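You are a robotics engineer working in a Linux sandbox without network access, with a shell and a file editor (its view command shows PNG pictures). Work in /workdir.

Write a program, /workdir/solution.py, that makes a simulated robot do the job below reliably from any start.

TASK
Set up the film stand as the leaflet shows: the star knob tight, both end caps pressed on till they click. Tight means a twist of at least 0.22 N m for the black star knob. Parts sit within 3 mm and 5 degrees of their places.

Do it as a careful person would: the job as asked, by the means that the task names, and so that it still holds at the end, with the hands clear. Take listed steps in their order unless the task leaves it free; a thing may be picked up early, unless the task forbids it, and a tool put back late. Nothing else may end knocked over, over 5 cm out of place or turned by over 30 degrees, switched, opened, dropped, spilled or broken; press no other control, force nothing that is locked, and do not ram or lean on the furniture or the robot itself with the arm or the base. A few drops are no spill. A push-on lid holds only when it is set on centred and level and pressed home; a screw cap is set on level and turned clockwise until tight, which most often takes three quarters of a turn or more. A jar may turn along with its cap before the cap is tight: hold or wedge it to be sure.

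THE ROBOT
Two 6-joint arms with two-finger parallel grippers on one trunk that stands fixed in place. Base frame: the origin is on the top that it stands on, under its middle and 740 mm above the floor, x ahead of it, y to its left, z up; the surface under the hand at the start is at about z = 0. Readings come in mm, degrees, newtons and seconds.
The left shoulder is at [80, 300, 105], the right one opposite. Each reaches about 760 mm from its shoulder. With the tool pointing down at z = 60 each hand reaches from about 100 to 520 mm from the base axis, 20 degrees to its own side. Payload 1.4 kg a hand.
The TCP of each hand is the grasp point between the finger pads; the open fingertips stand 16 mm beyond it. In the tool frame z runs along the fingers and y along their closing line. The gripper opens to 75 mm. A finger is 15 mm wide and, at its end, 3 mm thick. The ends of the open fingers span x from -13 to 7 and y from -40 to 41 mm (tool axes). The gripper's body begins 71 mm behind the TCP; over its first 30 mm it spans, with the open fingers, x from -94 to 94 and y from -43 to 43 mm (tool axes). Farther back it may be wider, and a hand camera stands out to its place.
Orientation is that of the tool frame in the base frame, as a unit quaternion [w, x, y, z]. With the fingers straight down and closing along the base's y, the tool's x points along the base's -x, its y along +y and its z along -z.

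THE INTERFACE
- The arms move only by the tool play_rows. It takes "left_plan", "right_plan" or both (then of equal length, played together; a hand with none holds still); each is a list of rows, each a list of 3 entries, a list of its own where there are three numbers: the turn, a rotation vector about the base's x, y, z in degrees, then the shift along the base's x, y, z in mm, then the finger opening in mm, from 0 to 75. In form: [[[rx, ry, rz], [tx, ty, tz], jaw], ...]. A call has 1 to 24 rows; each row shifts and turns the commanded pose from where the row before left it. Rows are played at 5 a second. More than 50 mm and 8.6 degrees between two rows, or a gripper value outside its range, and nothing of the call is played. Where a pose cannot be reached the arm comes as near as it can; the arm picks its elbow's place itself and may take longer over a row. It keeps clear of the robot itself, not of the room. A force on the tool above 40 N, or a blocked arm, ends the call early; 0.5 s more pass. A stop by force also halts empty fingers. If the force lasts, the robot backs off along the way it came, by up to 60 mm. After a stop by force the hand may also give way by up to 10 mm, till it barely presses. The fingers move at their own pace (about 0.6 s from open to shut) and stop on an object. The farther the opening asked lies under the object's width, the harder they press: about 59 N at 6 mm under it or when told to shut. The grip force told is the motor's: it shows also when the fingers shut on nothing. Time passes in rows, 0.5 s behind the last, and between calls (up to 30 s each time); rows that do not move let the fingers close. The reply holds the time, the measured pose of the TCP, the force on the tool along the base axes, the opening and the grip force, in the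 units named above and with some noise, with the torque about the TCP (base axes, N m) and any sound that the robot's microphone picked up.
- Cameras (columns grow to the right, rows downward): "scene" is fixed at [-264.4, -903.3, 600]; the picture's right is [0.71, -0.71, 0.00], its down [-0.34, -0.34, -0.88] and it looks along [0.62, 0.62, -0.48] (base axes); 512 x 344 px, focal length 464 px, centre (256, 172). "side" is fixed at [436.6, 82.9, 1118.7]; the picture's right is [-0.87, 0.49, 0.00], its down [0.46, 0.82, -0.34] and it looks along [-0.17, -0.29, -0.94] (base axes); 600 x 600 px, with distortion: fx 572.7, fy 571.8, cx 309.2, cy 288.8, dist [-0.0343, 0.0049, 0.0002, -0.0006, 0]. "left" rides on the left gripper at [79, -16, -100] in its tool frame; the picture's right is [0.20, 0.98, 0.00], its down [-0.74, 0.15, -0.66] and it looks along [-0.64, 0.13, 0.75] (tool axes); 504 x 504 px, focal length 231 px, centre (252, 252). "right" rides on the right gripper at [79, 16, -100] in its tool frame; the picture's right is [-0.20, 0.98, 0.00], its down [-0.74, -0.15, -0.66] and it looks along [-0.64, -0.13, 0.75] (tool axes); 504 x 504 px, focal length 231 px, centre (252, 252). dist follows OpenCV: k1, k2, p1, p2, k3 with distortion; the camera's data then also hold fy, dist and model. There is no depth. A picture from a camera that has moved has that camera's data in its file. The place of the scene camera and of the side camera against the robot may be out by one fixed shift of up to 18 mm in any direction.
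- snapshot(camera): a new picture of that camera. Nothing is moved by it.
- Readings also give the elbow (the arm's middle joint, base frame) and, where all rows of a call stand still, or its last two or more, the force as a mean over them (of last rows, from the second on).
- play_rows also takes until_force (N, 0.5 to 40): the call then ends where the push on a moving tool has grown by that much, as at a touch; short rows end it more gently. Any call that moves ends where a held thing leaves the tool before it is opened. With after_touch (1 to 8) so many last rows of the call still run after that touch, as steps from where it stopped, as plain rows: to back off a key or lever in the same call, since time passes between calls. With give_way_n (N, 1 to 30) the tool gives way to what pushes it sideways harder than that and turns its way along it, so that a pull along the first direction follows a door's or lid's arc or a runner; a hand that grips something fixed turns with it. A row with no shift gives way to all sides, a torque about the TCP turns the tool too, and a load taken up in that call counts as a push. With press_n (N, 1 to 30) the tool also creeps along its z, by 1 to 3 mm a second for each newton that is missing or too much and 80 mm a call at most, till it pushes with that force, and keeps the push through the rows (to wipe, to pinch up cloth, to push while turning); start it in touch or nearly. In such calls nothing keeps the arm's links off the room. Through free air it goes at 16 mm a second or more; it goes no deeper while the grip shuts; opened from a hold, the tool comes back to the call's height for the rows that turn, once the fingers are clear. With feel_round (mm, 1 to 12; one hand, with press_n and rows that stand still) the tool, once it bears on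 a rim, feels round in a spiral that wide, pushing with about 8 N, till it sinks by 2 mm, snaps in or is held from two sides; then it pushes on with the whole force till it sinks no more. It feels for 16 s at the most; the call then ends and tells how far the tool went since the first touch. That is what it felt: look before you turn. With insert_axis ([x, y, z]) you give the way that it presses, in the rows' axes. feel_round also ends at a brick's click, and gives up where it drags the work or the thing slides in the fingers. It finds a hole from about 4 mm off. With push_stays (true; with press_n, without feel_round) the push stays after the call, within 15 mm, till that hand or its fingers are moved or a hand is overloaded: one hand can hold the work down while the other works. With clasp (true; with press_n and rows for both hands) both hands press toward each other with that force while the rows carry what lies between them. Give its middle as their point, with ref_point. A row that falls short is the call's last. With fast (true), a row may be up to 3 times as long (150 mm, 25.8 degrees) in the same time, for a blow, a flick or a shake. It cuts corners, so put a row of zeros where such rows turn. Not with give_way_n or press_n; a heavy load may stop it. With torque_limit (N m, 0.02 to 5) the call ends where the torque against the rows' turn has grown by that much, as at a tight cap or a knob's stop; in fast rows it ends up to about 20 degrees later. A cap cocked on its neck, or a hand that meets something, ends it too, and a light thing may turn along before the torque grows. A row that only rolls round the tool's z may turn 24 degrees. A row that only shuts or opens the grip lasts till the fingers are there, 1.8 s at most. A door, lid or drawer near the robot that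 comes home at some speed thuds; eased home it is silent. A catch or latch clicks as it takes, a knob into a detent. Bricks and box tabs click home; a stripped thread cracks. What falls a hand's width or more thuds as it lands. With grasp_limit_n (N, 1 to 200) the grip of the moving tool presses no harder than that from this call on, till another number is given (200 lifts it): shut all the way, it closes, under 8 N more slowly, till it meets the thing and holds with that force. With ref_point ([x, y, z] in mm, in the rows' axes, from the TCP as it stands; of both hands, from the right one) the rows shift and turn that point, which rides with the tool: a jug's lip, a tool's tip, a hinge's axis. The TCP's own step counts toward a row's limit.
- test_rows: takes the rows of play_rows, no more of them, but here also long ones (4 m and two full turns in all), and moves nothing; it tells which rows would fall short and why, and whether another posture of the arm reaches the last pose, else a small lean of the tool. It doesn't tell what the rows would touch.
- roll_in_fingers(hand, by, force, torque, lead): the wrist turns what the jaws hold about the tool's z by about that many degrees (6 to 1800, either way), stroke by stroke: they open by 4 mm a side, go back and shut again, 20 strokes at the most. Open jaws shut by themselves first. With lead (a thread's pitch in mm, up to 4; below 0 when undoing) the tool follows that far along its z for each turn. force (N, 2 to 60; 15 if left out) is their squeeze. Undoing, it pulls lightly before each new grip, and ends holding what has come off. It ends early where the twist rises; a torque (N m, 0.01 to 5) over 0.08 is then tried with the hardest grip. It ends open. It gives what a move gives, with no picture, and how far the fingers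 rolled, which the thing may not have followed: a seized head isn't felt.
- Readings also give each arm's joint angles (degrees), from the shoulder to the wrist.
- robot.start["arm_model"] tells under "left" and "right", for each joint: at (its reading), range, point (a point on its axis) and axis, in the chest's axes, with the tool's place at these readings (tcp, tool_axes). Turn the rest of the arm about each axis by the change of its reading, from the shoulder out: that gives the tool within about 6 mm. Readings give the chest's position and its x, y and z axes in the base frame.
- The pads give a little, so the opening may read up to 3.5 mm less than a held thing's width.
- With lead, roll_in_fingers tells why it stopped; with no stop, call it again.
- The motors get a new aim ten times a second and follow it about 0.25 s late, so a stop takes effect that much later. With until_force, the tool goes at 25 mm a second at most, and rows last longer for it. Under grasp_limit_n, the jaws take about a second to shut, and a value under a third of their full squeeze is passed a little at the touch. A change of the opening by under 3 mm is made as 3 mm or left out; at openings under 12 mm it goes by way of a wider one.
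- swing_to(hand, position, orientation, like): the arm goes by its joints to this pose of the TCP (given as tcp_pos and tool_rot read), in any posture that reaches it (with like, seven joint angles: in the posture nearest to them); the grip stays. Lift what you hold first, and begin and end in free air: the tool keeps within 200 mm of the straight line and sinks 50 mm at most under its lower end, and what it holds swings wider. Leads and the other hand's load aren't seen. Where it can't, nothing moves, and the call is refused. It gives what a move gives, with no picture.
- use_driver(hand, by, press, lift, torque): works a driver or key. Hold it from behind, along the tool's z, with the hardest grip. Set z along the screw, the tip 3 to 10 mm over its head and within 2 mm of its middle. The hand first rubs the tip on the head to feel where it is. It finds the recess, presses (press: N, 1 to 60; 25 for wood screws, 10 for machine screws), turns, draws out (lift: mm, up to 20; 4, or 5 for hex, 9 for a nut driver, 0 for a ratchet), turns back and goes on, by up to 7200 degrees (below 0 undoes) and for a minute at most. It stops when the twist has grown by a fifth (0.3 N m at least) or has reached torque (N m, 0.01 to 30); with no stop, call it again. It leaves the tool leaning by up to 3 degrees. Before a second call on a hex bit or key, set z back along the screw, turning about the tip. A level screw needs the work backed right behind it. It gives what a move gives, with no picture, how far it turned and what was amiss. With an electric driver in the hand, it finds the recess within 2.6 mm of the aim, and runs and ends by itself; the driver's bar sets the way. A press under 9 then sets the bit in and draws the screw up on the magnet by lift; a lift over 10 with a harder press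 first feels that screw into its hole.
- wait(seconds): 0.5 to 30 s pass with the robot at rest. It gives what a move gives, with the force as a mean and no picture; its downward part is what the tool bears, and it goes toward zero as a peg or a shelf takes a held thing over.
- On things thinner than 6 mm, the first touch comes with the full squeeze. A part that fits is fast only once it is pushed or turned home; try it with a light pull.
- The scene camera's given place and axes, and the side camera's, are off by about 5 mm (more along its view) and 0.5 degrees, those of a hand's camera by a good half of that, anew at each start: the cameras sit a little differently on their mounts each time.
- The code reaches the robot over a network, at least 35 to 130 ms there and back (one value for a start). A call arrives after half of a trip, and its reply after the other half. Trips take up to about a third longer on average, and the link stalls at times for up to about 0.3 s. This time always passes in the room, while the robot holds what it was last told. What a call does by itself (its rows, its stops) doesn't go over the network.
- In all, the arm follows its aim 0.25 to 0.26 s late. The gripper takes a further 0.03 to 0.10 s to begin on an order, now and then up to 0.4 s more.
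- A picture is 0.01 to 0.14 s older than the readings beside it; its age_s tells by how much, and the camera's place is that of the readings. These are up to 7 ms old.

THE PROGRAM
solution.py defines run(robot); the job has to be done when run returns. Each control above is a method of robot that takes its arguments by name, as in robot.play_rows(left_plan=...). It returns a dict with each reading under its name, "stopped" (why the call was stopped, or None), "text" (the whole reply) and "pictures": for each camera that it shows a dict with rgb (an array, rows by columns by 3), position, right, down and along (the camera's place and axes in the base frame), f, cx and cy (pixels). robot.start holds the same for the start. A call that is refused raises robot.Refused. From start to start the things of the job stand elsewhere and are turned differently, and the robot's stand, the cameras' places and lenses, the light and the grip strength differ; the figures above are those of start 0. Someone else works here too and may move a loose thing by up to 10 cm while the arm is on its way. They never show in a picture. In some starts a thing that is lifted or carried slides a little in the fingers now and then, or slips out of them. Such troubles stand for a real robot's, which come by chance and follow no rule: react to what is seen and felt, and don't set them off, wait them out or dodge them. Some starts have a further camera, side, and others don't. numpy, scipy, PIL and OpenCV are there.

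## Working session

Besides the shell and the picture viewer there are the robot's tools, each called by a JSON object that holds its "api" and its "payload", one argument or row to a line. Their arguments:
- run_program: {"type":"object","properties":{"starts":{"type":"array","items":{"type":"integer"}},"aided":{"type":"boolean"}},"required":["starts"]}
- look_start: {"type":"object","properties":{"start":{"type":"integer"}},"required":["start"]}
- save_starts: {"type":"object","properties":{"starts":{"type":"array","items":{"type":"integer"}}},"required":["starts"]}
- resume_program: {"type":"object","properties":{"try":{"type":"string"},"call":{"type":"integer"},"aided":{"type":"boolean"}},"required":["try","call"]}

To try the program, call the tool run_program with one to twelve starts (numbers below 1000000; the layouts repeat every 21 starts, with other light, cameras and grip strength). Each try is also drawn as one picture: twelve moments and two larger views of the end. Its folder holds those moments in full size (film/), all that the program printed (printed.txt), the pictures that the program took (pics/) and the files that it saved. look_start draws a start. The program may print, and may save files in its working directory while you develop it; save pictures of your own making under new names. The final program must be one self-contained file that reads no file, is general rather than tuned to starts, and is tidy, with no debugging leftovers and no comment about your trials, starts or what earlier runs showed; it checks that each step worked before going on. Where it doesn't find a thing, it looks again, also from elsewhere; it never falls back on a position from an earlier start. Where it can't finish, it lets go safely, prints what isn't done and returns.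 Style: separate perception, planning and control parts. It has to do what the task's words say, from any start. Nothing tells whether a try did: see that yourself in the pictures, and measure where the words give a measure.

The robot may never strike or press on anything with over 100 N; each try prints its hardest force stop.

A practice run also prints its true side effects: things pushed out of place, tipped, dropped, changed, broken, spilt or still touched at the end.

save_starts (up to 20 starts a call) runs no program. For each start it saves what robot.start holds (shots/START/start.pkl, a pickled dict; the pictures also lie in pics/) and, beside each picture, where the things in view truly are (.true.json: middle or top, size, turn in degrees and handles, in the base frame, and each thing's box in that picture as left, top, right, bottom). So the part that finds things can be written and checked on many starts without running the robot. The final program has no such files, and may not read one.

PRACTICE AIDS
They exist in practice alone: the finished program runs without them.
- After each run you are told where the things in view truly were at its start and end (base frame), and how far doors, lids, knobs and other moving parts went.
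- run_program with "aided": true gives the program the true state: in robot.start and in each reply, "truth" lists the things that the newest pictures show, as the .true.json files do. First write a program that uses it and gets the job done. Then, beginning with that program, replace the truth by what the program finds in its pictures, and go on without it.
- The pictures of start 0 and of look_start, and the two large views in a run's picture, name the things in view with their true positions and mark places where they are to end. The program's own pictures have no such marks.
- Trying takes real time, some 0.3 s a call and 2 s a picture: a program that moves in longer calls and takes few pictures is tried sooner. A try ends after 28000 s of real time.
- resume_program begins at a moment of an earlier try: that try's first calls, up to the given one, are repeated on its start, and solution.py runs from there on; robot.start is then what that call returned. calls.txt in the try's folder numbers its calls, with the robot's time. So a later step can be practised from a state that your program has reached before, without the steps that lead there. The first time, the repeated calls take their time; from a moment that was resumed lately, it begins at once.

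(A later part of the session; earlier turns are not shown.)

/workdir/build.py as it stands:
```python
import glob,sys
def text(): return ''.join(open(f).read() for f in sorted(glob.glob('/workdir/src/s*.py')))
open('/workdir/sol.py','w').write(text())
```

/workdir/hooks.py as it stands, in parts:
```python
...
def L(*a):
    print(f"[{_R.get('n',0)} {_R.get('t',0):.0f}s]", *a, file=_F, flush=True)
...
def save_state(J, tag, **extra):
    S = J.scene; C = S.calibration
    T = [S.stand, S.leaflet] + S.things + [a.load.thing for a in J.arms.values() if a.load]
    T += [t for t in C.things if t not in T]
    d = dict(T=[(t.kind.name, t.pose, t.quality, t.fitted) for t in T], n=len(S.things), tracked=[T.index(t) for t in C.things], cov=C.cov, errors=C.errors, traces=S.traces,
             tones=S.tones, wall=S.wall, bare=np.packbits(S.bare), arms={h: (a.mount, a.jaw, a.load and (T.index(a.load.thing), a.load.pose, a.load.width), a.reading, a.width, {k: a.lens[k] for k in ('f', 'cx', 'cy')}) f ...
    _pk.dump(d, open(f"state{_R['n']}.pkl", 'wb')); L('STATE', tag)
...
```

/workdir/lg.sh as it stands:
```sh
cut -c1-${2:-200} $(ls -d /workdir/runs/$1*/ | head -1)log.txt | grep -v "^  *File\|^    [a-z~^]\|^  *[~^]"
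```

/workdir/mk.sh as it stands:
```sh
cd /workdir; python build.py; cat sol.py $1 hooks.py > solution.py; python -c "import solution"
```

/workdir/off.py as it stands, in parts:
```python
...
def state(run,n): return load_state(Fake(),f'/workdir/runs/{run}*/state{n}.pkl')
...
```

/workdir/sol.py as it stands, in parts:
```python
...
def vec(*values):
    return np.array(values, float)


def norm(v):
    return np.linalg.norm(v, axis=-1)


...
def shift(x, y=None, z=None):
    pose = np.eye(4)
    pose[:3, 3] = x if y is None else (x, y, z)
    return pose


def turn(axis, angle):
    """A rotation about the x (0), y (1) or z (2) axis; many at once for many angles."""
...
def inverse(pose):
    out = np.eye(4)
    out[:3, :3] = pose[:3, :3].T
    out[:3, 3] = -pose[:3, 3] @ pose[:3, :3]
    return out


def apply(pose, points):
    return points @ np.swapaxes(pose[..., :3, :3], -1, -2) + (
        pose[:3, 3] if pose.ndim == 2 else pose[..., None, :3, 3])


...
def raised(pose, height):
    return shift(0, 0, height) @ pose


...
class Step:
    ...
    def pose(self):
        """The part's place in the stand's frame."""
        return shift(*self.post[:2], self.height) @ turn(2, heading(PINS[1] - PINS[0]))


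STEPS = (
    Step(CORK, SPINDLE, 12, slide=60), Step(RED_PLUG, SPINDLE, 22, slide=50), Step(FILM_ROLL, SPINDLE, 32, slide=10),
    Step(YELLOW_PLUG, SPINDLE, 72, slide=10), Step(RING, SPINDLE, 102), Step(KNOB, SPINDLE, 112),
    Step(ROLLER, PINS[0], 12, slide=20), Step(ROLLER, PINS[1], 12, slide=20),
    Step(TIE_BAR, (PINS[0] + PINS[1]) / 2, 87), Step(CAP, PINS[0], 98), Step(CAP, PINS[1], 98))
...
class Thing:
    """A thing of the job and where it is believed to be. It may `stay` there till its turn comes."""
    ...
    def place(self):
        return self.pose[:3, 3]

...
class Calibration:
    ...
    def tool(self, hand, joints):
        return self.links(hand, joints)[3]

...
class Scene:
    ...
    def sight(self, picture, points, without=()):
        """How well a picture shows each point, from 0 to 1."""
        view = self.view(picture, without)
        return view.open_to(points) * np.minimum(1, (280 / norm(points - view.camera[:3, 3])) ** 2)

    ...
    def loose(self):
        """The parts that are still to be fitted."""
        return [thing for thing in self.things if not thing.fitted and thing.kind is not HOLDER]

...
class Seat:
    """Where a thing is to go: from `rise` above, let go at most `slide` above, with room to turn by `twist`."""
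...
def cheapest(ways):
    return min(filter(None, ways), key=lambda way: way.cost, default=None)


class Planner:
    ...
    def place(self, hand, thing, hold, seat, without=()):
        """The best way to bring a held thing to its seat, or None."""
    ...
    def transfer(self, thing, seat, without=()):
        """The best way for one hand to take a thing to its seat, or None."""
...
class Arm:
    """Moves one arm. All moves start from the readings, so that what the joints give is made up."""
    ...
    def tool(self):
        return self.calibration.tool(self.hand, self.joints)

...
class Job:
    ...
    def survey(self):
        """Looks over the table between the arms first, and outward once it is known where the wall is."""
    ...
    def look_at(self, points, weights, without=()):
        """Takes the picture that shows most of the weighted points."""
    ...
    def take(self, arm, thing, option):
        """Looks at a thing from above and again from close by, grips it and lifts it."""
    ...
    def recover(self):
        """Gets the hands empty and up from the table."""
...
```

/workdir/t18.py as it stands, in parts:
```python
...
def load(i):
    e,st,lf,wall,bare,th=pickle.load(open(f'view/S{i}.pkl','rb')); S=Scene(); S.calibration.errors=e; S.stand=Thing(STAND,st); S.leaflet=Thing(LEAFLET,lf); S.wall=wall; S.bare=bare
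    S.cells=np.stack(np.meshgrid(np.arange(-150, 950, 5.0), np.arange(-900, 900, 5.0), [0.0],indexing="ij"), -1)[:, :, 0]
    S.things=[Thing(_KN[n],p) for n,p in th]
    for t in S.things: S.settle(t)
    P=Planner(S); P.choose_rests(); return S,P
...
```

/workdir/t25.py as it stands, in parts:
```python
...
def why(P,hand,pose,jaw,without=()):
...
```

View /workdir/runs/033_start10/film.png

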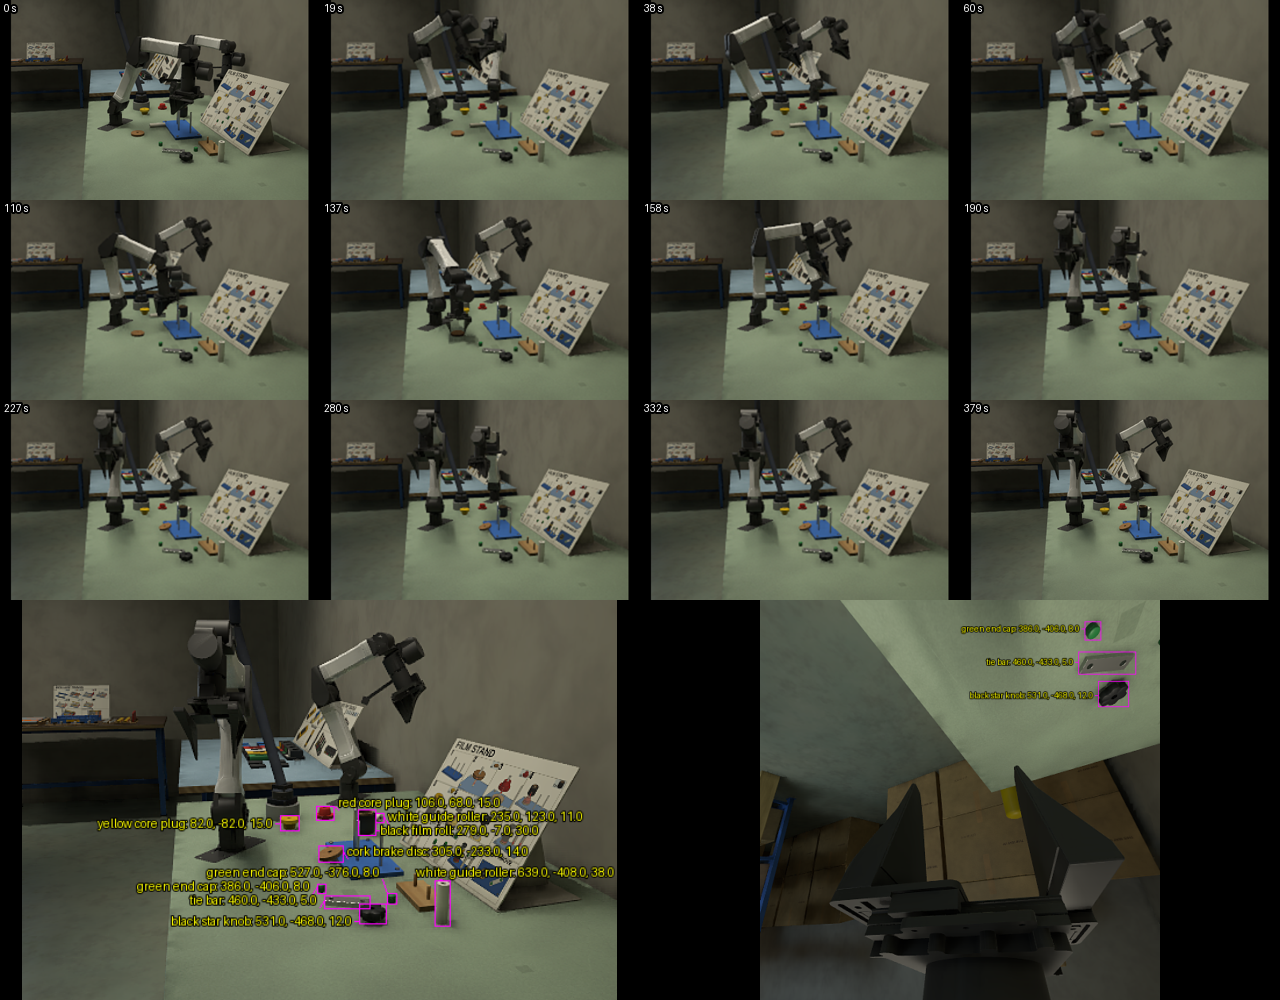

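```bash
cd /workdir && bash lg.sh 033_start13 230 | sed -n '/fitted white/,$p' | head -60; echo; bash lg.sh 033_start7 250 | grep -v "^.* s0.[789].*sh" | grep -B2 -A12 "slipped" | head -60
```

```text
[257 508s] STATE fitted white guide roller
[257 508s] PLAN white guide roller [329.17  -0.11  11.  ] left tilt 55 cost 19.1 lift 30/30 back 0 skew 0 PARK [230.  20.   0.]
[259 522s] obs white guide roller s0.90 sh1.00 [328.8   0.2  10.9] [328.8   0.2  11. ]
[259 522s] review tie bar s0.92 tint0.44 [-3.2  2.8 -0.5]
[261 524s] obs white guide roller s0.91 sh1.00 [328.9   0.2  11.2] [328.8   0.2  11.1]
[262 525s]    l 5 [  0.3   0.6 -18.2] {'until_force': 12} [332.6, 4.2, 22.6] F [-0.1, 0.2, 0.9] M [0.01, 0.04, 0.04] w 38.6 []
[263 526s] grip 20.7
[264 528s] STATE taken white guide roller
[266 534s] load white guide roller s0.93 sh0.79 shift [-0.4  0.  -1.1  0.3  0.5 -0.5] at [-141.   -221.98  107.31]
[266 534s] SETBACK a pose is out of the left arm's reach
[267 537s]    l 4 [ 0.1 -0.2 39.9] {'until_force': 15} [231.4, 34.7, 136.9] F [0.0, -0.9, -2.8] M [-0.01, -0.06, -0.02] w 20.7 []
[269 542s] load white guide roller s0.86 sh0.79 shift [-0.6 -0.2  1.4 -0.1  1.   0.2] at [-220.11 -315.02   39.06]
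[271 545s]    l 5 [ -0.9   1.  -12.8] {'until_force': 8} [165.1, -68.7, 27.1] F [-0.7, -2.7, 4.0] M [0.04, 0.08, 0.01] w 20.7 []
[273 548s] STATE recovered
[273 548s] PLAN white guide roller [157.66 -71.44  11.  ] left tilt 55 cost 16.9 lift 30/30 back 0 skew 0 PARK [230.  20.   0.]
[275 558s] obs white guide roller s0.86 sh1.00 [157.1 -68.7  10.9] [157.2 -68.7  10.9]
[277 560s] obs white guide roller s0.88 sh1.00 [156.4 -69.7  10.9] [156.8 -69.2  10.9]
[278 561s]    l 6 [  0.4  -3.1 -20.3] {'until_force': 12} [164.1, -65.7, 24.7] F [-2.4, -1.0, 4.7] M [0.11, 0.09, 0.05] w 39.4 []
[279 563s] grip 20.7
[280 564s] STATE taken white guide roller
[282 570s] load white guide roller s0.90 sh0.84 shift [ 6.5  0.  -2.1  0.2 -1.6 -0.1] at [-143.45 -218.3   102.98]
[282 570s] SETBACK a pose is out of the left arm's reach
[283 572s]    l 4 [ 0.1 -0.2 39.9] {'until_force': 15} [228.6, 33.1, 134.7] F [0.6, 0.1, -1.9] M [-0.03, -0.03, -0.02] w 20.7 []
[283 572s] STATE recovered
[285 576s] look left [-18.  20.  59.  71.   0.  60.]
[285 576s] seat 0 white guide roller s0.21 sh0.86 n66 [-4.9  4.   5. ]
[285 576s] seat 96.0 white guide roller s0.09 sh1.00 n112 [ 0.6 -0.3 93.5]
[287 578s] look left [-17.   0.  79.  75.  -0.  60.]
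[287 578s] seat 0 white guide roller s0.04 sh0.65 n47 [-0.1  0.2 -0.1]
[287 578s] seat 96.0 white guide roller s0.06 sh1.00 n111 [  0.9  -1.3 100.9]
[289 582s] look left [-18.  19.  62.  69.   0. -60.]
[289 582s] seat 0 white guide roller s0.05 sh0.86 n73 [ 4.6 -2.8  3.4]
[289 582s] seat 96.0 white guide roller s0.03 sh0.67 n87 [ 1.  -1.8 99.7]
[289 582s] LOSE white guide roller [390.45 170.32  11.65]
[291 586s] look left [-36.   0.  79.  76.   0.  60.]
[291 586s] parts 11 ['white guide roller'] last white guide roller [350.53 215.59  11.71] q0.68
[294 596s] look right [54. 20. 61. 70.  0. 60.]
[294 596s] parts 11 ['white guide roller'] last white guide roller [350.53 215.59  11.71] q0.68
[296 600s] look right [ 54.  20.  59.  70.  -0. 107.]
[296 600s] parts 11 ['white guide roller'] last white guide roller [350.53 215.59  11.71] q0.68
[299 610s] look left [-18.  -1.  81.  75.  -1.  59.]
[299 610s] parts 11 ['white guide roller'] last white guide roller [350.53 215.59  11.71] q0.68
[302 620s] look right [ 54.  19.  61.  70.   0. -60.]
[302 620s] parts 11 ['white guide roller'] last white guide roller [350.53 215.59  11.71] q0.68
[304 624s] look right [  54.   20.   60.   70.   -0. -108.]
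[304 624s] parts 11 ['white guide roller'] last white guide roller [350.53 215.59  11.71] q0.68
[306 630s] look right [54. 21. 58. 71. -0. 59.]
[306 630s] parts 11 ['white guide roller'] last white guide roller [350.53 215.59  11.71] q0.68
[309 639s] look left [-19.  -1.  81.  75.  -0. -59.]
[309 639s] parts 11 ['white guide roller'] last white guide roller [350.53 215.59  11.71] q0.68
[311 644s] look left [-36.   1.  79.  76.  -0.  59.]
[311 644s] parts 11 ['white guide roller'] last white guide roller [350.53 215.59  11.71] q0.68
[314 656s] look right [ 55.  19.  61.  70.  -1. 107.]
[314 656s] parts 11 ['white guide roller'] last white guide roller [350.53 215.59  11.71] q0.68
[316 660s] look right [54. 21. 58. 71.  0. 60.]
[316 660s] parts 12 [] last white guide roller [ 88.48 299.25  11.  ] q0.58
[316 660s] PLAN None
[316 660s] PLAN None
[316 660s] SETBACK there is no way to bring the white guide roller to its place
[316 660s] STATE recovered

[101 183s] grip 54.1
[102 184s] ODD l 5 [ 0.1  0.1 50. ] {} [241.1, 389.3, 89.8] F [-1.4, -1.2, -1.3] M [0.03, 0.01, 0.03] w 0.0 ['stopped in row 5 (left hand): the held thing left the tool; the commanded pose is now the measured one']
[103 185s] SETBACK the black film roll slipped out of the fingers
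[103 185s] LOSE black film roll [240.06 385.54  89.43]
[105 189s]    l 4 [ 0.1  0.1 40. ] {'until_force': 15} [242.3, 389.8, 129.6] F [-1.9, -1.4, -1.7] M [0.02, -0.03, 0.02] w 15.0 []
[105 189s] STATE recovered
[107 191s] look left [ 19. -25.  88.  86.  -0.  59.]
[107 191s] parts 12 [] last black film roll [242.25 386.93   0.  ] q0.83
[107 191s] PLAN black film roll [242.25 386.93   0.  ] left tilt 8 cost 3.2 lift 105/105 back 0 skew 0
[112 198s]    l 5 [ -0.6  -2.  -17.5] {'until_force': 12} [242.4, 391.4, 40.6] F [-0.8, 0.5, 1.5] M [-0.04, 0.05, -0.03] w 72.9 []
[113 200s] grip 54.5
[114 202s] STATE taken black film roll
[121 211s]    l 7 [ -0.3   1.2 -10.9] {'until_force': 8} [403.1, 232.2, 157.9] F [2.6, -1.4, 1.0] M [0.02, 0.0, 0.03] w 54.5 []
[121 211s] sunk 8.1 [-0.46 -0.51]
[121 211s] sunk 8.1 [-0.46 -0.51]
```

```bash
cd /workdir && for s in 7 9 19 12 13; do echo == $s; bash lg.sh 033_start$s 260 | grep "ODD\|SETBACK\|NOT SEEN\|None" | grep -v "as much as was asked\|heard: snap" | cut -c1-260; done
```

```text
== 7
[54 106s] obs cork brake disc None [154.5 245.8   0. ]
[54 106s] SETBACK the cork brake disc is not where it was
[102 184s] ODD l 5 [ 0.1  0.1 50. ] {} [241.1, 389.3, 89.8] F [-1.4, -1.2, -1.3] M [0.03, 0.01, 0.03] w 0.0 ['stopped in row 5 (left hand): the held thing left the tool; the commanded pose is now the measured one']
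[103 185s] SETBACK the black film roll slipped out of the fingers
[163 274s] obs black star knob None [ 208.5 -175.3    0. ]
[163 274s] SETBACK the black star knob is not where it was
[170 288s] obs black star knob None [ 207.8 -188.     0.5]
[195 347s] ODD l 17 [-1.2 13.4  2. ] {'torque_limit': 0.2} [397.4, 233.8, 147.4] F [0.6, -0.5, 1.9] M [-0.01, -0.32, -0.06] w 41.2 ['stopped in row 12 (left hand): the torque grew by the amount asked; the commanded pose is now the measured one']
[219 402s] ODD l 17 [-1.6 13.4  1.7] {'torque_limit': 0.2} [398.0, 231.5, 145.8] F [1.2, 1.5, -1.1] M [-0.09, 0.22, -0.08] w 40.9 ['stopped in row 9 (left hand): the torque grew by the amount asked; the commanded pose is now the measured one']
[247 462s] ODD l 17 [-2.  12.8  1.9] {'torque_limit': 0.2} [398.8, 233.6, 144.4] F [0.9, 0.1, 0.4] M [-0.07, -0.31, -0.05] w 40.7 ['stopped in row 12 (left hand): the torque grew by the amount asked; the commanded pose is now the measured one']
[274 526s] ODD l 17 [-1.3 13.4  1.2] {'torque_limit': 0.2} [397.6, 231.5, 142.4] F [0.2, 2.4, -1.7] M [-0.1, 0.5, -0.06] w 40.7 ['stopped in row 10 (left hand): the torque grew by the amount asked; the commanded pose is now the measured one']
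[303 591s] ODD l 2 [0 0 0] {} [401.3, 237.5, 140.0] F [-1.9, -0.6, -0.7] M [-0.02, 0.04, -0.02] w 63.7 ["left hand out of reach, approached as far as the arm can: row 1 (row 1: the arm can't take that pose from this posture; short by 0.0 mm and 3.0 degree"]
[307 604s] ODD l 2 [0 0 0] {} [401.4, 235.8, 139.8] F [-1.0, 0.4, -1.7] M [-0.03, -0.01, -0.03] w 63.7 ["left hand out of reach, approached as far as the arm can: row 1 (row 1: the arm can't take that pose from this posture; short by 0.0 mm and 4.0 degree"]
[310 611s] ODD l 17 [-1.5 12.2  3.6] {'torque_limit': 0.2} [401.7, 228.0, 135.6] F [-2.7, 0.9, 0.1] M [0.28, 0.02, -0.03] w 40.7 ['stopped in row 2 (left hand): the torque grew by the amount asked; the commanded pose is now the measured one']
== 9
[54 105s] obs cork brake disc None [306.6 355.2   0. ]
[54 105s] SETBACK the cork brake disc is not where it was
[218 415s] ODD l 17 [ 3.1  3.1 -1.8] {'torque_limit': 0.2} [365.0, 197.9, 141.2] F [3.6, 0.1, 3.6] M [-0.22, 0.09, -0.05] w 40.6 ['stopped in row 3 (left hand): the torque grew by the amount asked; the commanded pose is now the measured one']
[283 564s] ODD l 17 [ 2.6  2.6 -0.8] {'torque_limit': 0.2} [365.7, 199.2, 136.1] F [2.4, -0.6, 2.5] M [-0.07, 0.16, -0.1] w 40.6 ['stopped in row 3 (left hand): the torque grew by the amount asked; the commanded pose is now the measured one']
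[335 652s] ODD l 8 [0 0 0] {'press_n': 5, 'feel_round': 5} [295.1, 93.1, 141.9] F [-1.4, 1.3, -2.5] M [-0.14, -0.16, -0.04] w 20.6 ['the left tool went since the first touch: [5.2, -1.4, -22.7]', 'stopped in row 8 (left hand): it sank and bears again, or is he
[338 656s] ODD l 4 [-0.1  0.  35. ] {} [295.5, 92.2, 173.0] F [-2.1, 2.6, -2.5] M [-0.05, -0.04, -0.02] w 38.5 ['left hand out of reach, approached as far as the arm can: row 3 (row 3: joint 4 at its end (1 is at the shoulder); short by 4.0 mm and 0.0 degrees)
== 19
[271 562s] ODD l 17 [-1.2  7.6 -0.3] {'torque_limit': 0.2} [436.8, 195.4, 137.4] F [-3.2, 2.0, 0.1] M [0.09, -0.07, -0.2] w 40.7 ['stopped in row 4 (left hand): the torque grew by the amount asked; the commanded pose is now the measured one']
== 12
[245 513s] ODD l 17 [ 5.3  3.6 -0.6] {'torque_limit': 0.2} [398.8, 161.2, 136.2] F [-2.9, 1.8, 0.0] M [0.04, 0.09, -0.16] w 40.8 ['stopped in row 4 (left hand): the torque grew by the amount asked; the commanded pose is now the measured one']
== 13
[230 471s] ODD l 17 [3.  2.3 0.8] {'torque_limit': 0.2} [368.0, 300.0, 133.2] F [-0.3, -1.0, 0.1] M [0.13, -0.07, -0.06] w 41.0 ['stopped in row 3 (left hand): the torque grew by the amount asked; the commanded pose is now the measured one']
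[243 488s] obs white guide roller None [ 355.6 -165.1    0.5]
[266 534s] SETBACK a pose is out of the left arm's reach
[282 570s] SETBACK a pose is out of the left arm's reach
[316 660s] PLAN None
[316 660s] PLAN None
[316 660s] SETBACK there is no way to bring the white guide roller to its place
[316 660s] PLAN None
[316 660s] SETBACK there is no way to bring the white guide roller to its place
[316 660s] PLAN None
[316 660s] SETBACK there is no way to bring the white guide roller to its place
[316 660s] PLAN None
[316 660s] SETBACK there is no way to bring the white guide roller to its place
[316 660s] PLAN None
[316 660s] SETBACK there is no way to bring the white guide roller to its place
[316 660s] PLAN None
[316 660s] SETBACK there is no way to bring the white guide roller to its place
[318 698s] ODD l 24 [  -0.2   -0.3 -119.3] {'until_force': 8} [153.4, 458.4, 105.7] F [0.5, -0.4, 0.2] M [-0.05, -0.02, -0.02] w 20.3 ["left hand out of reach, approached as far as the arm can: row 12 (row 12: the arm would meet the robot's body; short by 5.0 
[319 699s] ODD l 8 [ -0.   -0.1 -34.8] {'until_force': 8} [153.4, 458.4, 105.6] F [0.3, 0.0, 0.9] M [0.0, 0.03, -0.02] w 20.3 ["left hand out of reach, approached as far as the arm can: row 1 (row 1: the arm would meet the robot's body; short by 5.0 mm and 0.0
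```

```bash
cd /workdir
cat >> hooks.py <<'E'
# ---- deliberate drops for testing the recovery
_rng = np.random.default_rng(1)
def inject(choose):
    """choose(kind) -> fraction of the carry at which to open the fingers, or None"""
    send, above = Arm.send, Job.go_above
    def go_above(J, arm, option):
        _R['drop'] = arm.load and option.pose[2, 3] + option.away[2] > 115 and choose(arm.load.thing.kind)
        _R['goal'] = (shift(option.away) @ option.pose)[:3, 3]
        try: above(J, arm, option)
        finally: _R['drop'] = None
    def f(arm, rows, **o):
        if _R.get('drop') and arm.load:
            at = arm.tool[:3, 3] + np.cumsum([r[1] for r in rows], 0); near = np.flatnonzero(norm((at - _R['goal'])[:, :2]) < _R['drop'])
            if len(near):
                k = min(max(near[0] - 1, 0), 17); _R['drop'] = None; L('DROP', arm.load.thing.kind.name, at[k].round())
                rows = rows[:k] + [[a, b, min(75, arm.width + 22)] for a, b, _ in (rows[k:] + [[[0, 0, 0], [0, 0, 0], 0]] * 3)[:3]] + [[[0, 0, 0], [0, 0, 0], 0]] * 4
        send(arm, rows, **o)
    Arm.send, Job.go_above = f, go_above
def true_of(kind, where):
    T = [t for t in _R.get('truth') or [] if t['name'] == kind.name]
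    return min(T, key=lambda t: norm(np.subtract(t['centre'], where)[:2]), default=None)
E
cat > x1.py <<'E'
def run(robot):
    global _rng
    J = Job(robot); J.survey(); S = J.scene; P = J.planner; _rng = np.random.default_rng(int(abs(S.stand.place[0] * 10)))
    inject(lambda kind: _rng.uniform(15, 110)); out = []
    for step in STEPS:
        try:
            seat = Seat(S.stand.pose @ step.pose, step.depth + 11, step.slide, 0, 32)
            way = cheapest(P.transfer(t, replace(seat, pose=raised(seat.pose, step.depth), rise=11, slide=0)) for t in S.loose() if t.kind is step.kind and not t.stay)
            if not way: continue
            arm = J.arms[way.hand]; J.take(arm, way.thing, way.pick); J.go_above(arm, way.place)
        except Slip:
            J.recover(); where = S.traces.pop() * (1, 1, 0); pts = where + np.array([(x, y, 10) for x in range(-90, 91, 30) for y in range(-90, 91, 30)]); w = np.exp(-(norm(pts - where) / 90) ** 2); ps = []; tr = None
            for _ in range(4):
                p = J.look_at(pts, w); w = w * (1 - .7 * S.sight(p, pts)); ps.append(dict(hand=p.hand, png=cv2.imencode('.png', p.rgb)[1], f=p.focal, c=p.centre, joints=p.joints, jaw=p.jaw)); tr = true_of(step.kind, where) or tr
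            L('FELL', step.kind.name, where.round(), tr and {k: tr[k] for k in ('centre', 'yaw', 'tilt')}, tr and apply(inverse(S.stand.pose), vec(*tr['centre'])).round())
            save_state(J, 'fell', pics=ps, truth=tr, kind=step.kind.name, where=where)
            if tr:
                R = turn(2, tr['yaw']) @ turn(0, tr['tilt']); S.things.append(Thing(step.kind, shift(vec(*tr['centre'])) @ R @ shift(0, 0, -step.kind.height / 2), stay=True))
        except Setback: J.recover(); S.traces.clear()
E
bash mk.sh x1.py
```

```text
(no output)
```

{"api": "run_program", "payload": {
  "starts": [0,4,6,18],
  "aided": true
}}

```text
start 0: the program ran to its end; ended at 458 s after 233 calls; force stops 0; side effects: none; picture: runs/034_start0/film.png
truly, at the start (base frame, mm): cork brake disc middle [344.0, 16.0, 5.0], turned -126.0 degrees; red core plug middle [520.0, 46.0, 15.0], turned 92.0 degrees; black film roll middle [454.0, -71.0, 30.0], turned 80.0 degrees; yellow core plug middle [146.0, -27.0, 15.0], turned 171.0 degrees; steel pressure ring middle [390.0, 150.0, 5.0], turned -4.0 degrees; white guide roller middle [481.0, -252.0, 38.0], turned 125.0 degrees; white guide roller middle [253.0, -227.0, 38.0], turned -173.0 degrees; tie bar middle [238.0, -198.0, 5.0], turned 162.0 degrees; black star knob middle [371.0, -678.0, 12.0], turned -105.0 degrees; green end cap middle [250.0, -327.0, 8.0], turned -105.0 degrees; green end cap middle [266.0, -587.0, 8.0], turned 151.0 degrees; roller holder middle [420.0, -485.0, 20.0], turned -90.0 degrees; leaflet middle [634.0, -231.0, 133.0], turned -97.0 degrees
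truly, at the end (base frame, mm): cork brake disc middle [382.0, -88.0, 5.0], turned -137.0 degrees; red core plug middle [462.0, -147.0, 15.0], turned -171.0 degrees; black film roll middle [462.0, -18.0, 28.0], turned -84.0 degrees; yellow core plug middle [290.0, -129.0, 21.0], turned 129.0 degrees; steel pressure ring middle [421.0, -108.0, 10.0], turned -99.0 degrees; white guide roller middle [470.0, -184.0, 11.0], turned 113.0 degrees; white guide roller middle [190.0, -287.0, 11.0], turned -33.0 degrees; tie bar middle [238.0, -198.0, 5.0], turned 162.0 degrees; black star knob middle [412.0, -254.0, 24.0], turned -57.0 degrees; green end cap middle [170.0, -284.0, 8.0], turned -97.0 degrees; green end cap middle [433.0, -414.0, 8.0], turned -31.0 degrees; roller holder middle [420.0, -485.0, 20.0], turned -90.0 degrees; leaflet middle [635.0, -231.0, 133.0], turned -97.0 degrees

start 4: the program ran to its end; ended at 488 s after 264 calls; force stops 0; side effects: none; picture: runs/034_start4/film.png
truly, at the start (base frame, mm): cork brake disc middle [286.0, 267.0, 5.0], turned -158.0 degrees; red core plug middle [525.0, 181.0, 15.0], turned 150.0 degrees; black film roll middle [440.0, 275.0, 30.0], turned 46.0 degrees; yellow core plug middle [548.0, 334.0, 15.0], turned 8.0 degrees; steel pressure ring middle [413.0, 19.0, 5.0], turned 157.0 degrees; white guide roller middle [387.0, -10.0, 38.0], turned 91.0 degrees; white guide roller middle [234.0, -18.0, 38.0], turned 117.0 degrees; tie bar middle [218.0, 181.0, 5.0], turned -92.0 degrees; black star knob middle [118.0, -61.0, 12.0], turned -176.0 degrees; green end cap middle [153.0, 130.0, 8.0], turned 105.0 degrees; green end cap middle [272.0, -163.0, 8.0], turned -83.0 degrees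; roller holder middle [202.0, -110.0, 20.0], turned -135.0 degrees; leaflet middle [556.0, -75.0, 133.0], turned -143.0 degrees
truly, at the end (base frame, mm): cork brake disc middle [317.0, 219.0, 5.0], turned -176.0 degrees; red core plug middle [523.0, 88.0, 15.0], turned 152.0 degrees; black film roll middle [521.0, 239.0, 28.0], turned 76.0 degrees; yellow core plug middle [409.0, 204.0, 21.0], turned 161.0 degrees; steel pressure ring middle [390.0, 92.0, 17.0], turned -158.0 degrees; white guide roller middle [387.0, -9.0, 38.0], turned 91.0 degrees; white guide roller middle [235.0, -18.0, 38.0], turned 117.0 degrees; tie bar middle [253.0, 122.0, 5.0], turned -134.0 degrees; black star knob middle [349.0, 97.0, 24.0], turned -104.0 degrees; green end cap middle [189.0, 72.0, 8.0], turned -32.0 degrees; green end cap middle [333.0, -53.0, 8.0], turned -35.0 degrees; roller holder middle [202.0, -110.0, 20.0], turned -135.0 degrees; leaflet middle [556.0, -75.0, 133.0], turned -143.0 degrees

start 6: the program ran to its end; ended at 438 s after 228 calls; force stops 0; side effects: film tie was dropped, not set down; film ring was dropped, not set down; film roll was dropped, not set down; picture: runs/034_start6/film.png
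truly, at the start (base frame, mm): cork brake disc middle [486.0, -20.0, 5.0], turned -46.0 degrees; red core plug middle [301.0, 41.0, 15.0], turned -20.0 degrees; black film roll middle [461.0, -267.0, 30.0], turned -61.0 degrees; yellow core plug middle [249.0, -268.0, 15.0], turned -162.0 degrees; steel pressure ring middle [325.0, 150.0, 5.0], turned 171.0 degrees; white guide roller middle [429.0, -571.0, 38.0], turned -52.0 degrees; white guide roller middle [233.0, -487.0, 38.0], turned 95.0 degrees; tie bar middle [283.0, -412.0, 5.0], turned 108.0 degrees; black star knob middle [310.0, -661.0, 12.0], turned 87.0 degrees; green end cap middle [182.0, -303.0, 8.0], turned 134.0 degrees; green end cap middle [148.0, -496.0, 8.0], turned 47.0 degrees; roller holder middle [420.0, -485.0, 20.0], turned -90.0 degrees; leaflet middle [633.0, -295.0, 133.0], turned -87.0 degrees
truly, at the end (base frame, mm): cork brake disc middle [430.0, -135.0, 15.0], turned -47.0 degrees; red core plug middle [401.0, -95.0, 20.0], turned -168.0 degrees; black film roll middle [504.0, -156.0, 27.0], turned 166.0 degrees; yellow core plug middle [213.0, -245.0, 15.0], turned 0.0 degrees; steel pressure ring middle [366.0, -68.0, 5.0], turned 145.0 degrees; white guide roller middle [441.0, -396.0, 17.0], turned 12.0 degrees; white guide roller middle [391.0, -397.0, 11.0], turned -61.0 degrees; tie bar middle [334.0, -374.0, 16.0], turned -121.0 degrees; black star knob middle [250.0, -597.0, 12.0], turned 90.0 degrees; green end cap middle [182.0, -303.0, 8.0], turned 134.0 degrees; green end cap middle [238.0, -531.0, 8.0], turned 68.0 degrees; roller holder middle [420.0, -485.0, 20.0], turned -90.0 degrees; leaflet middle [635.0, -295.0, 133.0], turned -87.0 degrees

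start 18: the program ran to its end; ended at 386 s after 228 calls; force stops 0; side effects: none; picture: runs/034_start18/film.png
truly, at the start (base frame, mm): cork brake disc middle [356.0, 434.0, 5.0], turned 73.0 degrees; red core plug middle [437.0, 541.0, 15.0], turned 108.0 degrees; black film roll middle [228.0, 291.0, 30.0], turned 10.0 degrees; yellow core plug middle [314.0, 626.0, 15.0], turned -132.0 degrees; steel pressure ring middle [470.0, 359.0, 5.0], turned 171.0 degrees; white guide roller middle [487.0, -15.0, 38.0], turned 134.0 degrees; white guide roller middle [391.0, 110.0, 38.0], turned 65.0 degrees; tie bar middle [248.0, 148.0, 5.0], turned 153.0 degrees; black star knob middle [406.0, -153.0, 12.0], turned -151.0 degrees; green end cap middle [495.0, 168.0, 8.0], turned -10.0 degrees; green end cap middle [260.0, 42.0, 8.0], turned 40.0 degrees; leaflet middle [630.0, 191.0, 133.0], turned -94.0 degrees; roller holder middle [420.0, 15.0, 20.0], turned -90.0 degrees
truly, at the end (base frame, mm): cork brake disc middle [366.0, 396.0, 5.0], turned 65.0 degrees; red core plug middle [449.0, 400.0, 15.0], turned -1.0 degrees; black film roll middle [326.0, 280.0, 39.0], turned 80.0 degrees; yellow core plug middle [398.0, 355.0, 27.0], turned 151.0 degrees; steel pressure ring middle [470.0, 359.0, 5.0], turned 171.0 degrees; white guide roller middle [416.0, 98.0, 11.0], turned -110.0 degrees; white guide roller middle [484.0, 47.0, 11.0], turned 48.0 degrees; tie bar middle [250.0, 129.0, 5.0], turned 178.0 degrees; black star knob middle [514.0, 311.0, 12.0], turned 88.0 degrees; green end cap middle [495.0, 168.0, 8.0], turned -10.0 degrees; green end cap middle [311.0, -34.0, 8.0], turned 33.0 degrees; roller holder middle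 [420.0, 15.0, 20.0], turned -90.0 degrees; leaflet middle [631.0, 191.0, 133.0], turned -93.0 degrees
```

```bash
cd /workdir && for s in 0 4 6 18; do echo == $s; bash lg.sh 034_start$s 200 | grep "DROP\|FELL\|SETBACK\|Error" | grep -v slipped | sed 's/^\[[0-9]* [0-9]*s\] //'; done; python - <<'E'
import json,glob
f=glob.glob('/workdir/shots/0/pics/*scene.true.json')[0]; d=json.load(open(f)); print({k:v for k,v in d.items() if k!='things'})
E
```

```text
== 0
DROP cork brake disc [ 382. -157.  167.]
FELL cork brake disc [ 371. -199.    0.] {'centre': [383.0, -138.0, 16.0], 'yaw': -153.0, 'tilt': 24} [ 11. 116.  16.]
DROP red core plug [ 384. -185.  157.]
FELL red core plug [ 365. -201.    0.] {'centre': [448.0, -139.0, 22.0], 'yaw': -170.0, 'tilt': 18} [ 76. 115.  22.]
DROP black film roll [ 400. -100.  178.]
FELL black film roll [ 387. -151.    0.] {'centre': [462.0, -18.0, 28.0], 'yaw': -84.0, 'tilt': 90} [ 90. 237.  28.]
DROP yellow core plug [ 328. -136.  169.]
FELL yellow core plug [ 357. -176.    0.] {'centre': [290.0, -129.0, 21.0], 'yaw': 129.0, 'tilt': 61} [-82. 126.  21.]
DROP steel pressure ring [ 401. -134.  181.]
FELL steel pressure ring [ 381. -178.    0.] {'centre': [421.0, -108.0, 10.0], 'yaw': -99.0, 'tilt': 20} [ 49. 147.  10.]
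DROP black star knob [ 404. -238.  163.]
FELL black star knob [ 370. -200.    0.] {'centre': [412.0, -254.0, 24.0], 'yaw': -57.0, 'tilt': 0} [40.  1. 24.]
DROP white guide roller [ 261. -224.  161.]
FELL white guide roller [ 302. -242.    0.] {'centre': [190.0, -287.0, 11.0], 'yaw': -33.0, 'tilt': 90} [-183.  -32.   11.]
DROP white guide roller [ 455. -256.  146.]
FELL white guide roller [ 425. -258.    0.] {'centre': [470.0, -184.0, 11.0], 'yaw': 113.0, 'tilt': 90} [97. 71. 11.]
SETBACK the tie bar can't be taken as planned
DROP green end cap [ 367. -358.  131.]
FELL green end cap [ 359. -309.    0.] {'centre': [433.0, -414.0, 8.0], 'yaw': -31.0, 'tilt': 90} [  59. -160.    8.]
== 4
DROP cork brake disc [340. 205. 156.]
FELL cork brake disc [359. 152.   0.] {'centre': [317.0, 219.0, 5.0], 'yaw': -176.0, 'tilt': 0} [-102.   83.    5.]
SETBACK the red core plug is not where it was
DROP black film roll [422. 237. 123.]
FELL black film roll [399. 202.   0.] {'centre': [521.0, 239.0, 28.0], 'yaw': 76.0, 'tilt': 90} [ 26. 241.  28.]
DROP yellow core plug [419. 163. 168.]
FELL yellow core plug [367. 129.   0.] {'centre': [409.0, 204.0, 21.0], 'yaw': 161.0, 'tilt': 61} [-27. 137.  21.]
DROP steel pressure ring [384.  96. 151.]
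FELL steel pressure ring [376. 112.   0.] {'centre': [389.0, 92.0, 17.0], 'yaw': -157.0, 'tilt': 0} [39. 44. 17.]
DROP black star knob [337. 100. 161.]
FELL black star knob [368. 130.   0.] {'centre': [349.0, 97.0, 24.0], 'yaw': -104.0, 'tilt': 0} [ 7. 18. 24.]
DROP white guide roller [239.  -5. 124.]
FELL white guide roller [256.  27.   0.] {'centre': [235.0, -18.0, 38.0], 'yaw': 117.0, 'tilt': 0} [   9. -144.   38.]
DROP white guide roller [372.  -5. 134.]
FELL white guide roller [349.  13.   0.] {'centre': [387.0, -9.0, 38.0], 'yaw': 91.0, 'tilt': 0} [110. -30.  38.]
DROP tie bar [279. 106. 147.]
FELL tie bar [295.  53.   0.] {'centre': [253.0, 122.0, 5.0], 'yaw': -134.0, 'tilt': 0} [-78. -33.   5.]
DROP green end cap [189. 101. 140.]
FELL green end cap [243.  88.   0.] {'centre': [189.0, 72.0, 8.0], 'yaw': -32.0, 'tilt': 180} [ -87. -114.    8.]
DROP green end cap [299. -88. 150.]
FELL green end cap [299. -30.   0.] {'centre': [333.0, -53.0, 8.0], 'yaw': -35.0, 'tilt': 90} [103. -99.   8.]
== 6
DROP cork brake disc [ 417. -150.  168.]
FELL cork brake disc [ 388. -184.    0.] {'centre': [433.0, -135.0, 15.0], 'yaw': -56.0, 'tilt': 21} [ 62. 122.  15.]
DROP red core plug [ 352. -141.  171.]
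FELL red core plug [ 346. -188.    0.] {'centre': [400.0, -95.0, 20.0], 'yaw': -165.0, 'tilt': 118} [ 29. 162.  20.]
DROP black film roll [ 393. -226.  184.]
FELL black film roll [ 362. -218.    0.] {'centre': [504.0, -156.0, 27.0], 'yaw': 166.0, 'tilt': 90} [133. 102.  27.]
DROP yellow core plug [ 318. -240.  169.]
FELL yellow core plug [ 354. -216.    0.] {'centre': [213.0, -245.0, 15.0], 'yaw': 0.0, 'tilt': 180} [-158.   12.   15.]
DROP steel pressure ring [364. -80. 171.]
FELL steel pressure ring [ 370. -123.    0.] {'centre': [366.0, -68.0, 5.0], 'yaw': 145.0, 'tilt': 0} [ -6. 190.   5.]
SETBACK the black star knob is not where it was
DROP white guide roller [ 323. -387.  174.]
FELL white guide roller [ 339. -341.    0.] {'centre': [376.0, -409.0, 11.0], 'yaw': 88.0, 'tilt': 90} [   5. -153.   11.]
DROP white guide roller [ 417. -431.  179.]
FELL white guide roller [ 397. -388.    0.] {'centre': [375.0, -388.0, 11.0], 'yaw': 88.0, 'tilt': 90} [   3. -132.   11.]
DROP tie bar [ 348. -353.  140.]
FELL tie bar [ 371. -307.    0.] {'centre': [334.0, -374.0, 16.0], 'yaw': -121.0, 'tilt': 165} [ -38. -118.   16.]
DROP green end cap [ 323. -384.  130.]
FELL green end cap [ 340. -339.    0.] {'centre': [182.0, -303.0, 8.0], 'yaw': 134.0, 'tilt': 0} [-190.  -47.    8.]
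== 18
DROP cork brake disc [370. 385. 119.]
FELL cork brake disc [363. 355.   0.] {'centre': [366.0, 396.0, 5.0], 'yaw': 65.0, 'tilt': 0} [ -6. 149.   5.]
DROP red core plug [425. 382. 152.]
FELL red core plug [400. 339.   0.] {'centre': [420.0, 393.0, 20.0], 'yaw': 88.0, 'tilt': 12} [ 48. 146.  20.]
DROP black film roll [274. 292. 161.]
FELL black film roll [322. 296.   0.] {'centre': [326.0, 280.0, 39.0], 'yaw': 80.0, 'tilt': 89} [-46.  33.  39.]
DROP yellow core plug [391. 350. 165.]
FELL yellow core plug [371. 301.   0.] {'centre': [398.0, 355.0, 27.0], 'yaw': 151.0, 'tilt': 0} [ 26. 108.  27.]
SETBACK the fingers did not get the steel pressure ring
DROP black star knob [408. 209. 184.]
FELL black star knob [389. 256.   0.] {'centre': [514.0, 311.0, 12.0], 'yaw': 88.0, 'tilt': 180} [142.  64.  12.]
DROP white guide roller [355. 179. 179.]
FELL white guide roller [351. 215.   0.] {'centre': [484.0, 47.0, 11.0], 'yaw': 48.0, 'tilt': 90} [ 112. -200.   11.]
DROP white guide roller [436. 116. 174.]
FELL white guide roller [405. 157.   0.] {'centre': [416.0, 98.0, 11.0], 'yaw': -110.0, 'tilt': 90} [  44. -149.   11.]
DROP tie bar [276. 154. 141.]
FELL tie bar [327. 169.   0.] {'centre': [250.0, 129.0, 5.0], 'yaw': 178.0, 'tilt': 180} [-122. -118.    5.]
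DROP green end cap [320. 139. 137.]
FELL green end cap [328. 176.   0.] {'centre': [495.0, 168.0, 8.0], 'yaw': -10.0, 'tilt': 0} [123. -79.   8.]
{'time_s': 0.0}
```

```bash
cd /workdir && bash lg.sh 033_start9 210 | sed -n '/^\[31[5-9]/,/^\[34[0-5].*STATE/p' | head -50; cat > t26.py <<'E'
from t25 import *
J,_=state('033_start13',264); P=J.planner; a=J.arms['left']; t=a.load.thing
stop=Seat(shift(230,20,0)); o=P.place('left',t,inverse(a.load.pose),stop); print(o and why(P,'left',o.pose,39), o and why(P,'left',raised(o.pose,30),39))
E
python -W ignore t26.py
```

```text
[316 612s] obs white guide roller s0.78 sh1.00 [ 61.6 169.   11. ] [ 62.1 169.3  10.5]
[317 614s]    l 5 [ -1.1  -1.7 -18. ] {'until_force': 12} [67.1, 174.5, 68.6] F [0.7, -0.1, 1.0] M [0.0, 0.02, 0.02] w 38.9 []
[318 615s] grip 20.8
[319 617s] STATE taken white guide roller
[321 620s] load white guide roller s0.86 sh0.57 shift [ 1.1  0.5 -2.  -0.1 -0.3 -0. ] at [ 19.78 -74.71 123.05]
[321 620s] obs film stand s0.93 sh0.69 [328.3 159.8  -0.4] [329.2 160.5  -0.5]
[321 620s] load white guide roller s0.86 sh0.57 shift [-0.  0.  0. -0.  0. -0.] at [ 19.87 -74.59 123.  ]
[323 621s] load white guide roller s0.84 sh0.57 shift [ 0.3 -0.  -0.3 -0.1  0.1 -0. ] at [ 18.04 -77.13 115.83]
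[323 621s] obs film stand s0.96 sh0.67 [328.2 159.4  -0.5] [329.2 160.5  -0.4]
[323 621s] load white guide roller s0.84 sh0.57 shift [ 0.1  0.  -0.1 -0.  -0.  -0. ] at [ 18.03 -77.03 115.88]
[326 624s] ODD l 6 [ 0.1  0.7 -9. ] {'until_force': 8} [290.6, 93.6, 164.1] F [-3.0, 2.6, -1.9] M [0.0, 0.01, 0.02] w 20.6 ["stopped in row 4 (left hand): the force on the tool changed by as much as was asked; 
[326 624s] sunk -0.7 [-1.11 -0.26]
[330 629s] ODD l 7 [  0.1   0.  -10.4] {'until_force': 8} [290.9, 93.6, 164.1] F [-2.3, 0.9, -0.9] M [-0.02, -0.02, -0.01] w 20.6 ["stopped in row 5 (left hand): the force on the tool changed by as much as was 
[330 629s] sunk 0.0 [-0.39 -0.44]
[334 633s] ODD l 6 [ 0.1 -0.6 -9.4] {'until_force': 8} [290.4, 95.1, 164.4] F [-2.7, 1.6, -2.2] M [-0.01, 0.03, 0.0] w 20.6 ["stopped in row 4 (left hand): the force on the tool changed by as much as was asked;
[334 633s] sunk -0.2 [-0.89  1.07]
[335 652s] ODD l 8 [0 0 0] {'press_n': 5, 'feel_round': 5} [295.1, 93.1, 141.9] F [-1.4, 1.3, -2.5] M [-0.14, -0.16, -0.04] w 20.6 ['the left tool went since the first touch: [5.2, -1.4, -22.7]', 'stopped in ro
[335 652s] sunk 22.7 [0. 0.]
[335 652s] sunk 22.7 [0. 0.]
[336 653s] ODD l 16 [  0.1  -0.1 -73.8] {'until_force': 8} [295.0, 92.8, 140.6] F [-2.9, 3.5, -3.9] M [-0.21, -0.22, 0.04] w 20.6 ["stopped in row 2 (left hand): the force on the tool changed by as much as was 
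[336 653s] sunk 24.0 [-0.1 -0.3]
[338 656s] ODD l 4 [-0.1  0.  35. ] {} [295.5, 92.2, 173.0] F [-2.1, 2.6, -2.5] M [-0.05, -0.04, -0.02] w 38.5 ['left hand out of reach, approached as far as the arm can: row 3 (row 3: joint 4 at its end (1 is 
[339 656s] seat 0 white guide roller s0.96 sh0.85 n82 [-1.6 -0.9  2.7]
[339 656s] seat 96.0 white guide roller s0.07 sh1.00 n141 [-0.7  2.4 89.9]
[339 656s] STATE fitted white guide roller
[339 656s] PLAN tie bar [ 30.59 144.14   0.  ] left tilt 8 cost 5.0 lift 32/32 back 0 skew 12
[341 662s] obs tie bar s0.72 sh1.00 [ 25.5 138.2  -0.3] [ 25.4 138.2  -0.1]
[343 663s] obs tie bar s0.63 sh1.00 [ 24.3 137.7   0.2] [ 24.9 137.9  -0.1]
[344 665s] ODD l 5 [ -0.8  -0.3 -18.8] {'until_force': 12} [31.7, 141.9, 20.8] F [0.9, -1.5, 2.6] M [0.09, 0.03, -0.01] w 41.5 ["stopped in row 5 (left hand): the force on the tool changed by as much as was ask
[345 666s] grip 22.9
[346 668s] STATE taken tie bar
[348 672s] load tie bar s0.77 sh0.73 shift [ 3.7  0.3 -4.1 -0.2 -1.7 -0.1] at [ -1.72 -51.17 121.12]
[348 672s] obs film stand s0.84 sh0.32 [328.6 159.8  -0.2] [329.3 160.8  -0.4]
[348 672s] load tie bar s0.79 sh0.73 shift [ 0.3  0.  -0.4 -0.2  0.1 -0.1] at [ -1.85 -50.79 121.38]
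[350 673s] load tie bar s0.87 sh0.72 shift [ 0.3 -0.1 -0.5 -0.3  0.3  0. ] at [  0.59 -55.8  116.05]
[350 673s] obs film stand s1.00 sh0.32 [328.6 159.8  -0.1] [329.2 160.8  -0.4]
[350 673s] load tie bar s0.86 sh0.73 shift [ 0.1  0.  -0.1 -0.2  0.   0. ] at [  0.63 -55.6  116.02]
[353 677s]    l 7 [ -0.1   0.2 -11.7] {'until_force': 8} [293.0, 120.9, 116.5] F [2.2, -1.0, 0.8] M [0.02, 0.02, 0.0] w 22.9 []
[353 677s] sunk 8.3 [0.45 0.38]
[353 677s] sunk 8.3 [0.45 0.38]
[354 679s]    l 4 [ -0.4  -0.4 -12.7] {'until_force': 8} [293.0, 121.1, 104.4] F [0.3, -1.8, -0.3] M [0.09, 0.04, 0.0] w 22.9 []
[354 679s] sunk 20.4 [0.44 0.61]
[357 681s] seat 0 tie bar s0.93 sh0.85 n196 [-0.9 -1.   0.6]
[357 681s] seat 21.0 tie bar s0.92 sh0.87 n201 [-0.9 -0.9  0.8]
[357 681s] STATE fitted tie bar
[357 681s] PLAN green end cap [177.17  30.27   0.  ] left tilt 8 cost 2.4 lift 21/21 back 0 skew 0
[359 688s] obs green end cap s1.00 sh1.00 [178.6  31.7  -0.2] [178.6  31.7  -0.1]
[361 690s] obs green end cap s0.98 sh1.00 [180.4  31.8  -0.2] [179.5  31.7  -0.2]
[362 692s]    l 5 [  1.8   1.4 -17.9] {'until_force': 12} [181.7, 35.6, 20.3] F [-0.2, 0.4, 0.4] M [0.05, 0.03, 0.01] w 33.0 []
[363 693s] grip 14.7
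None None
```

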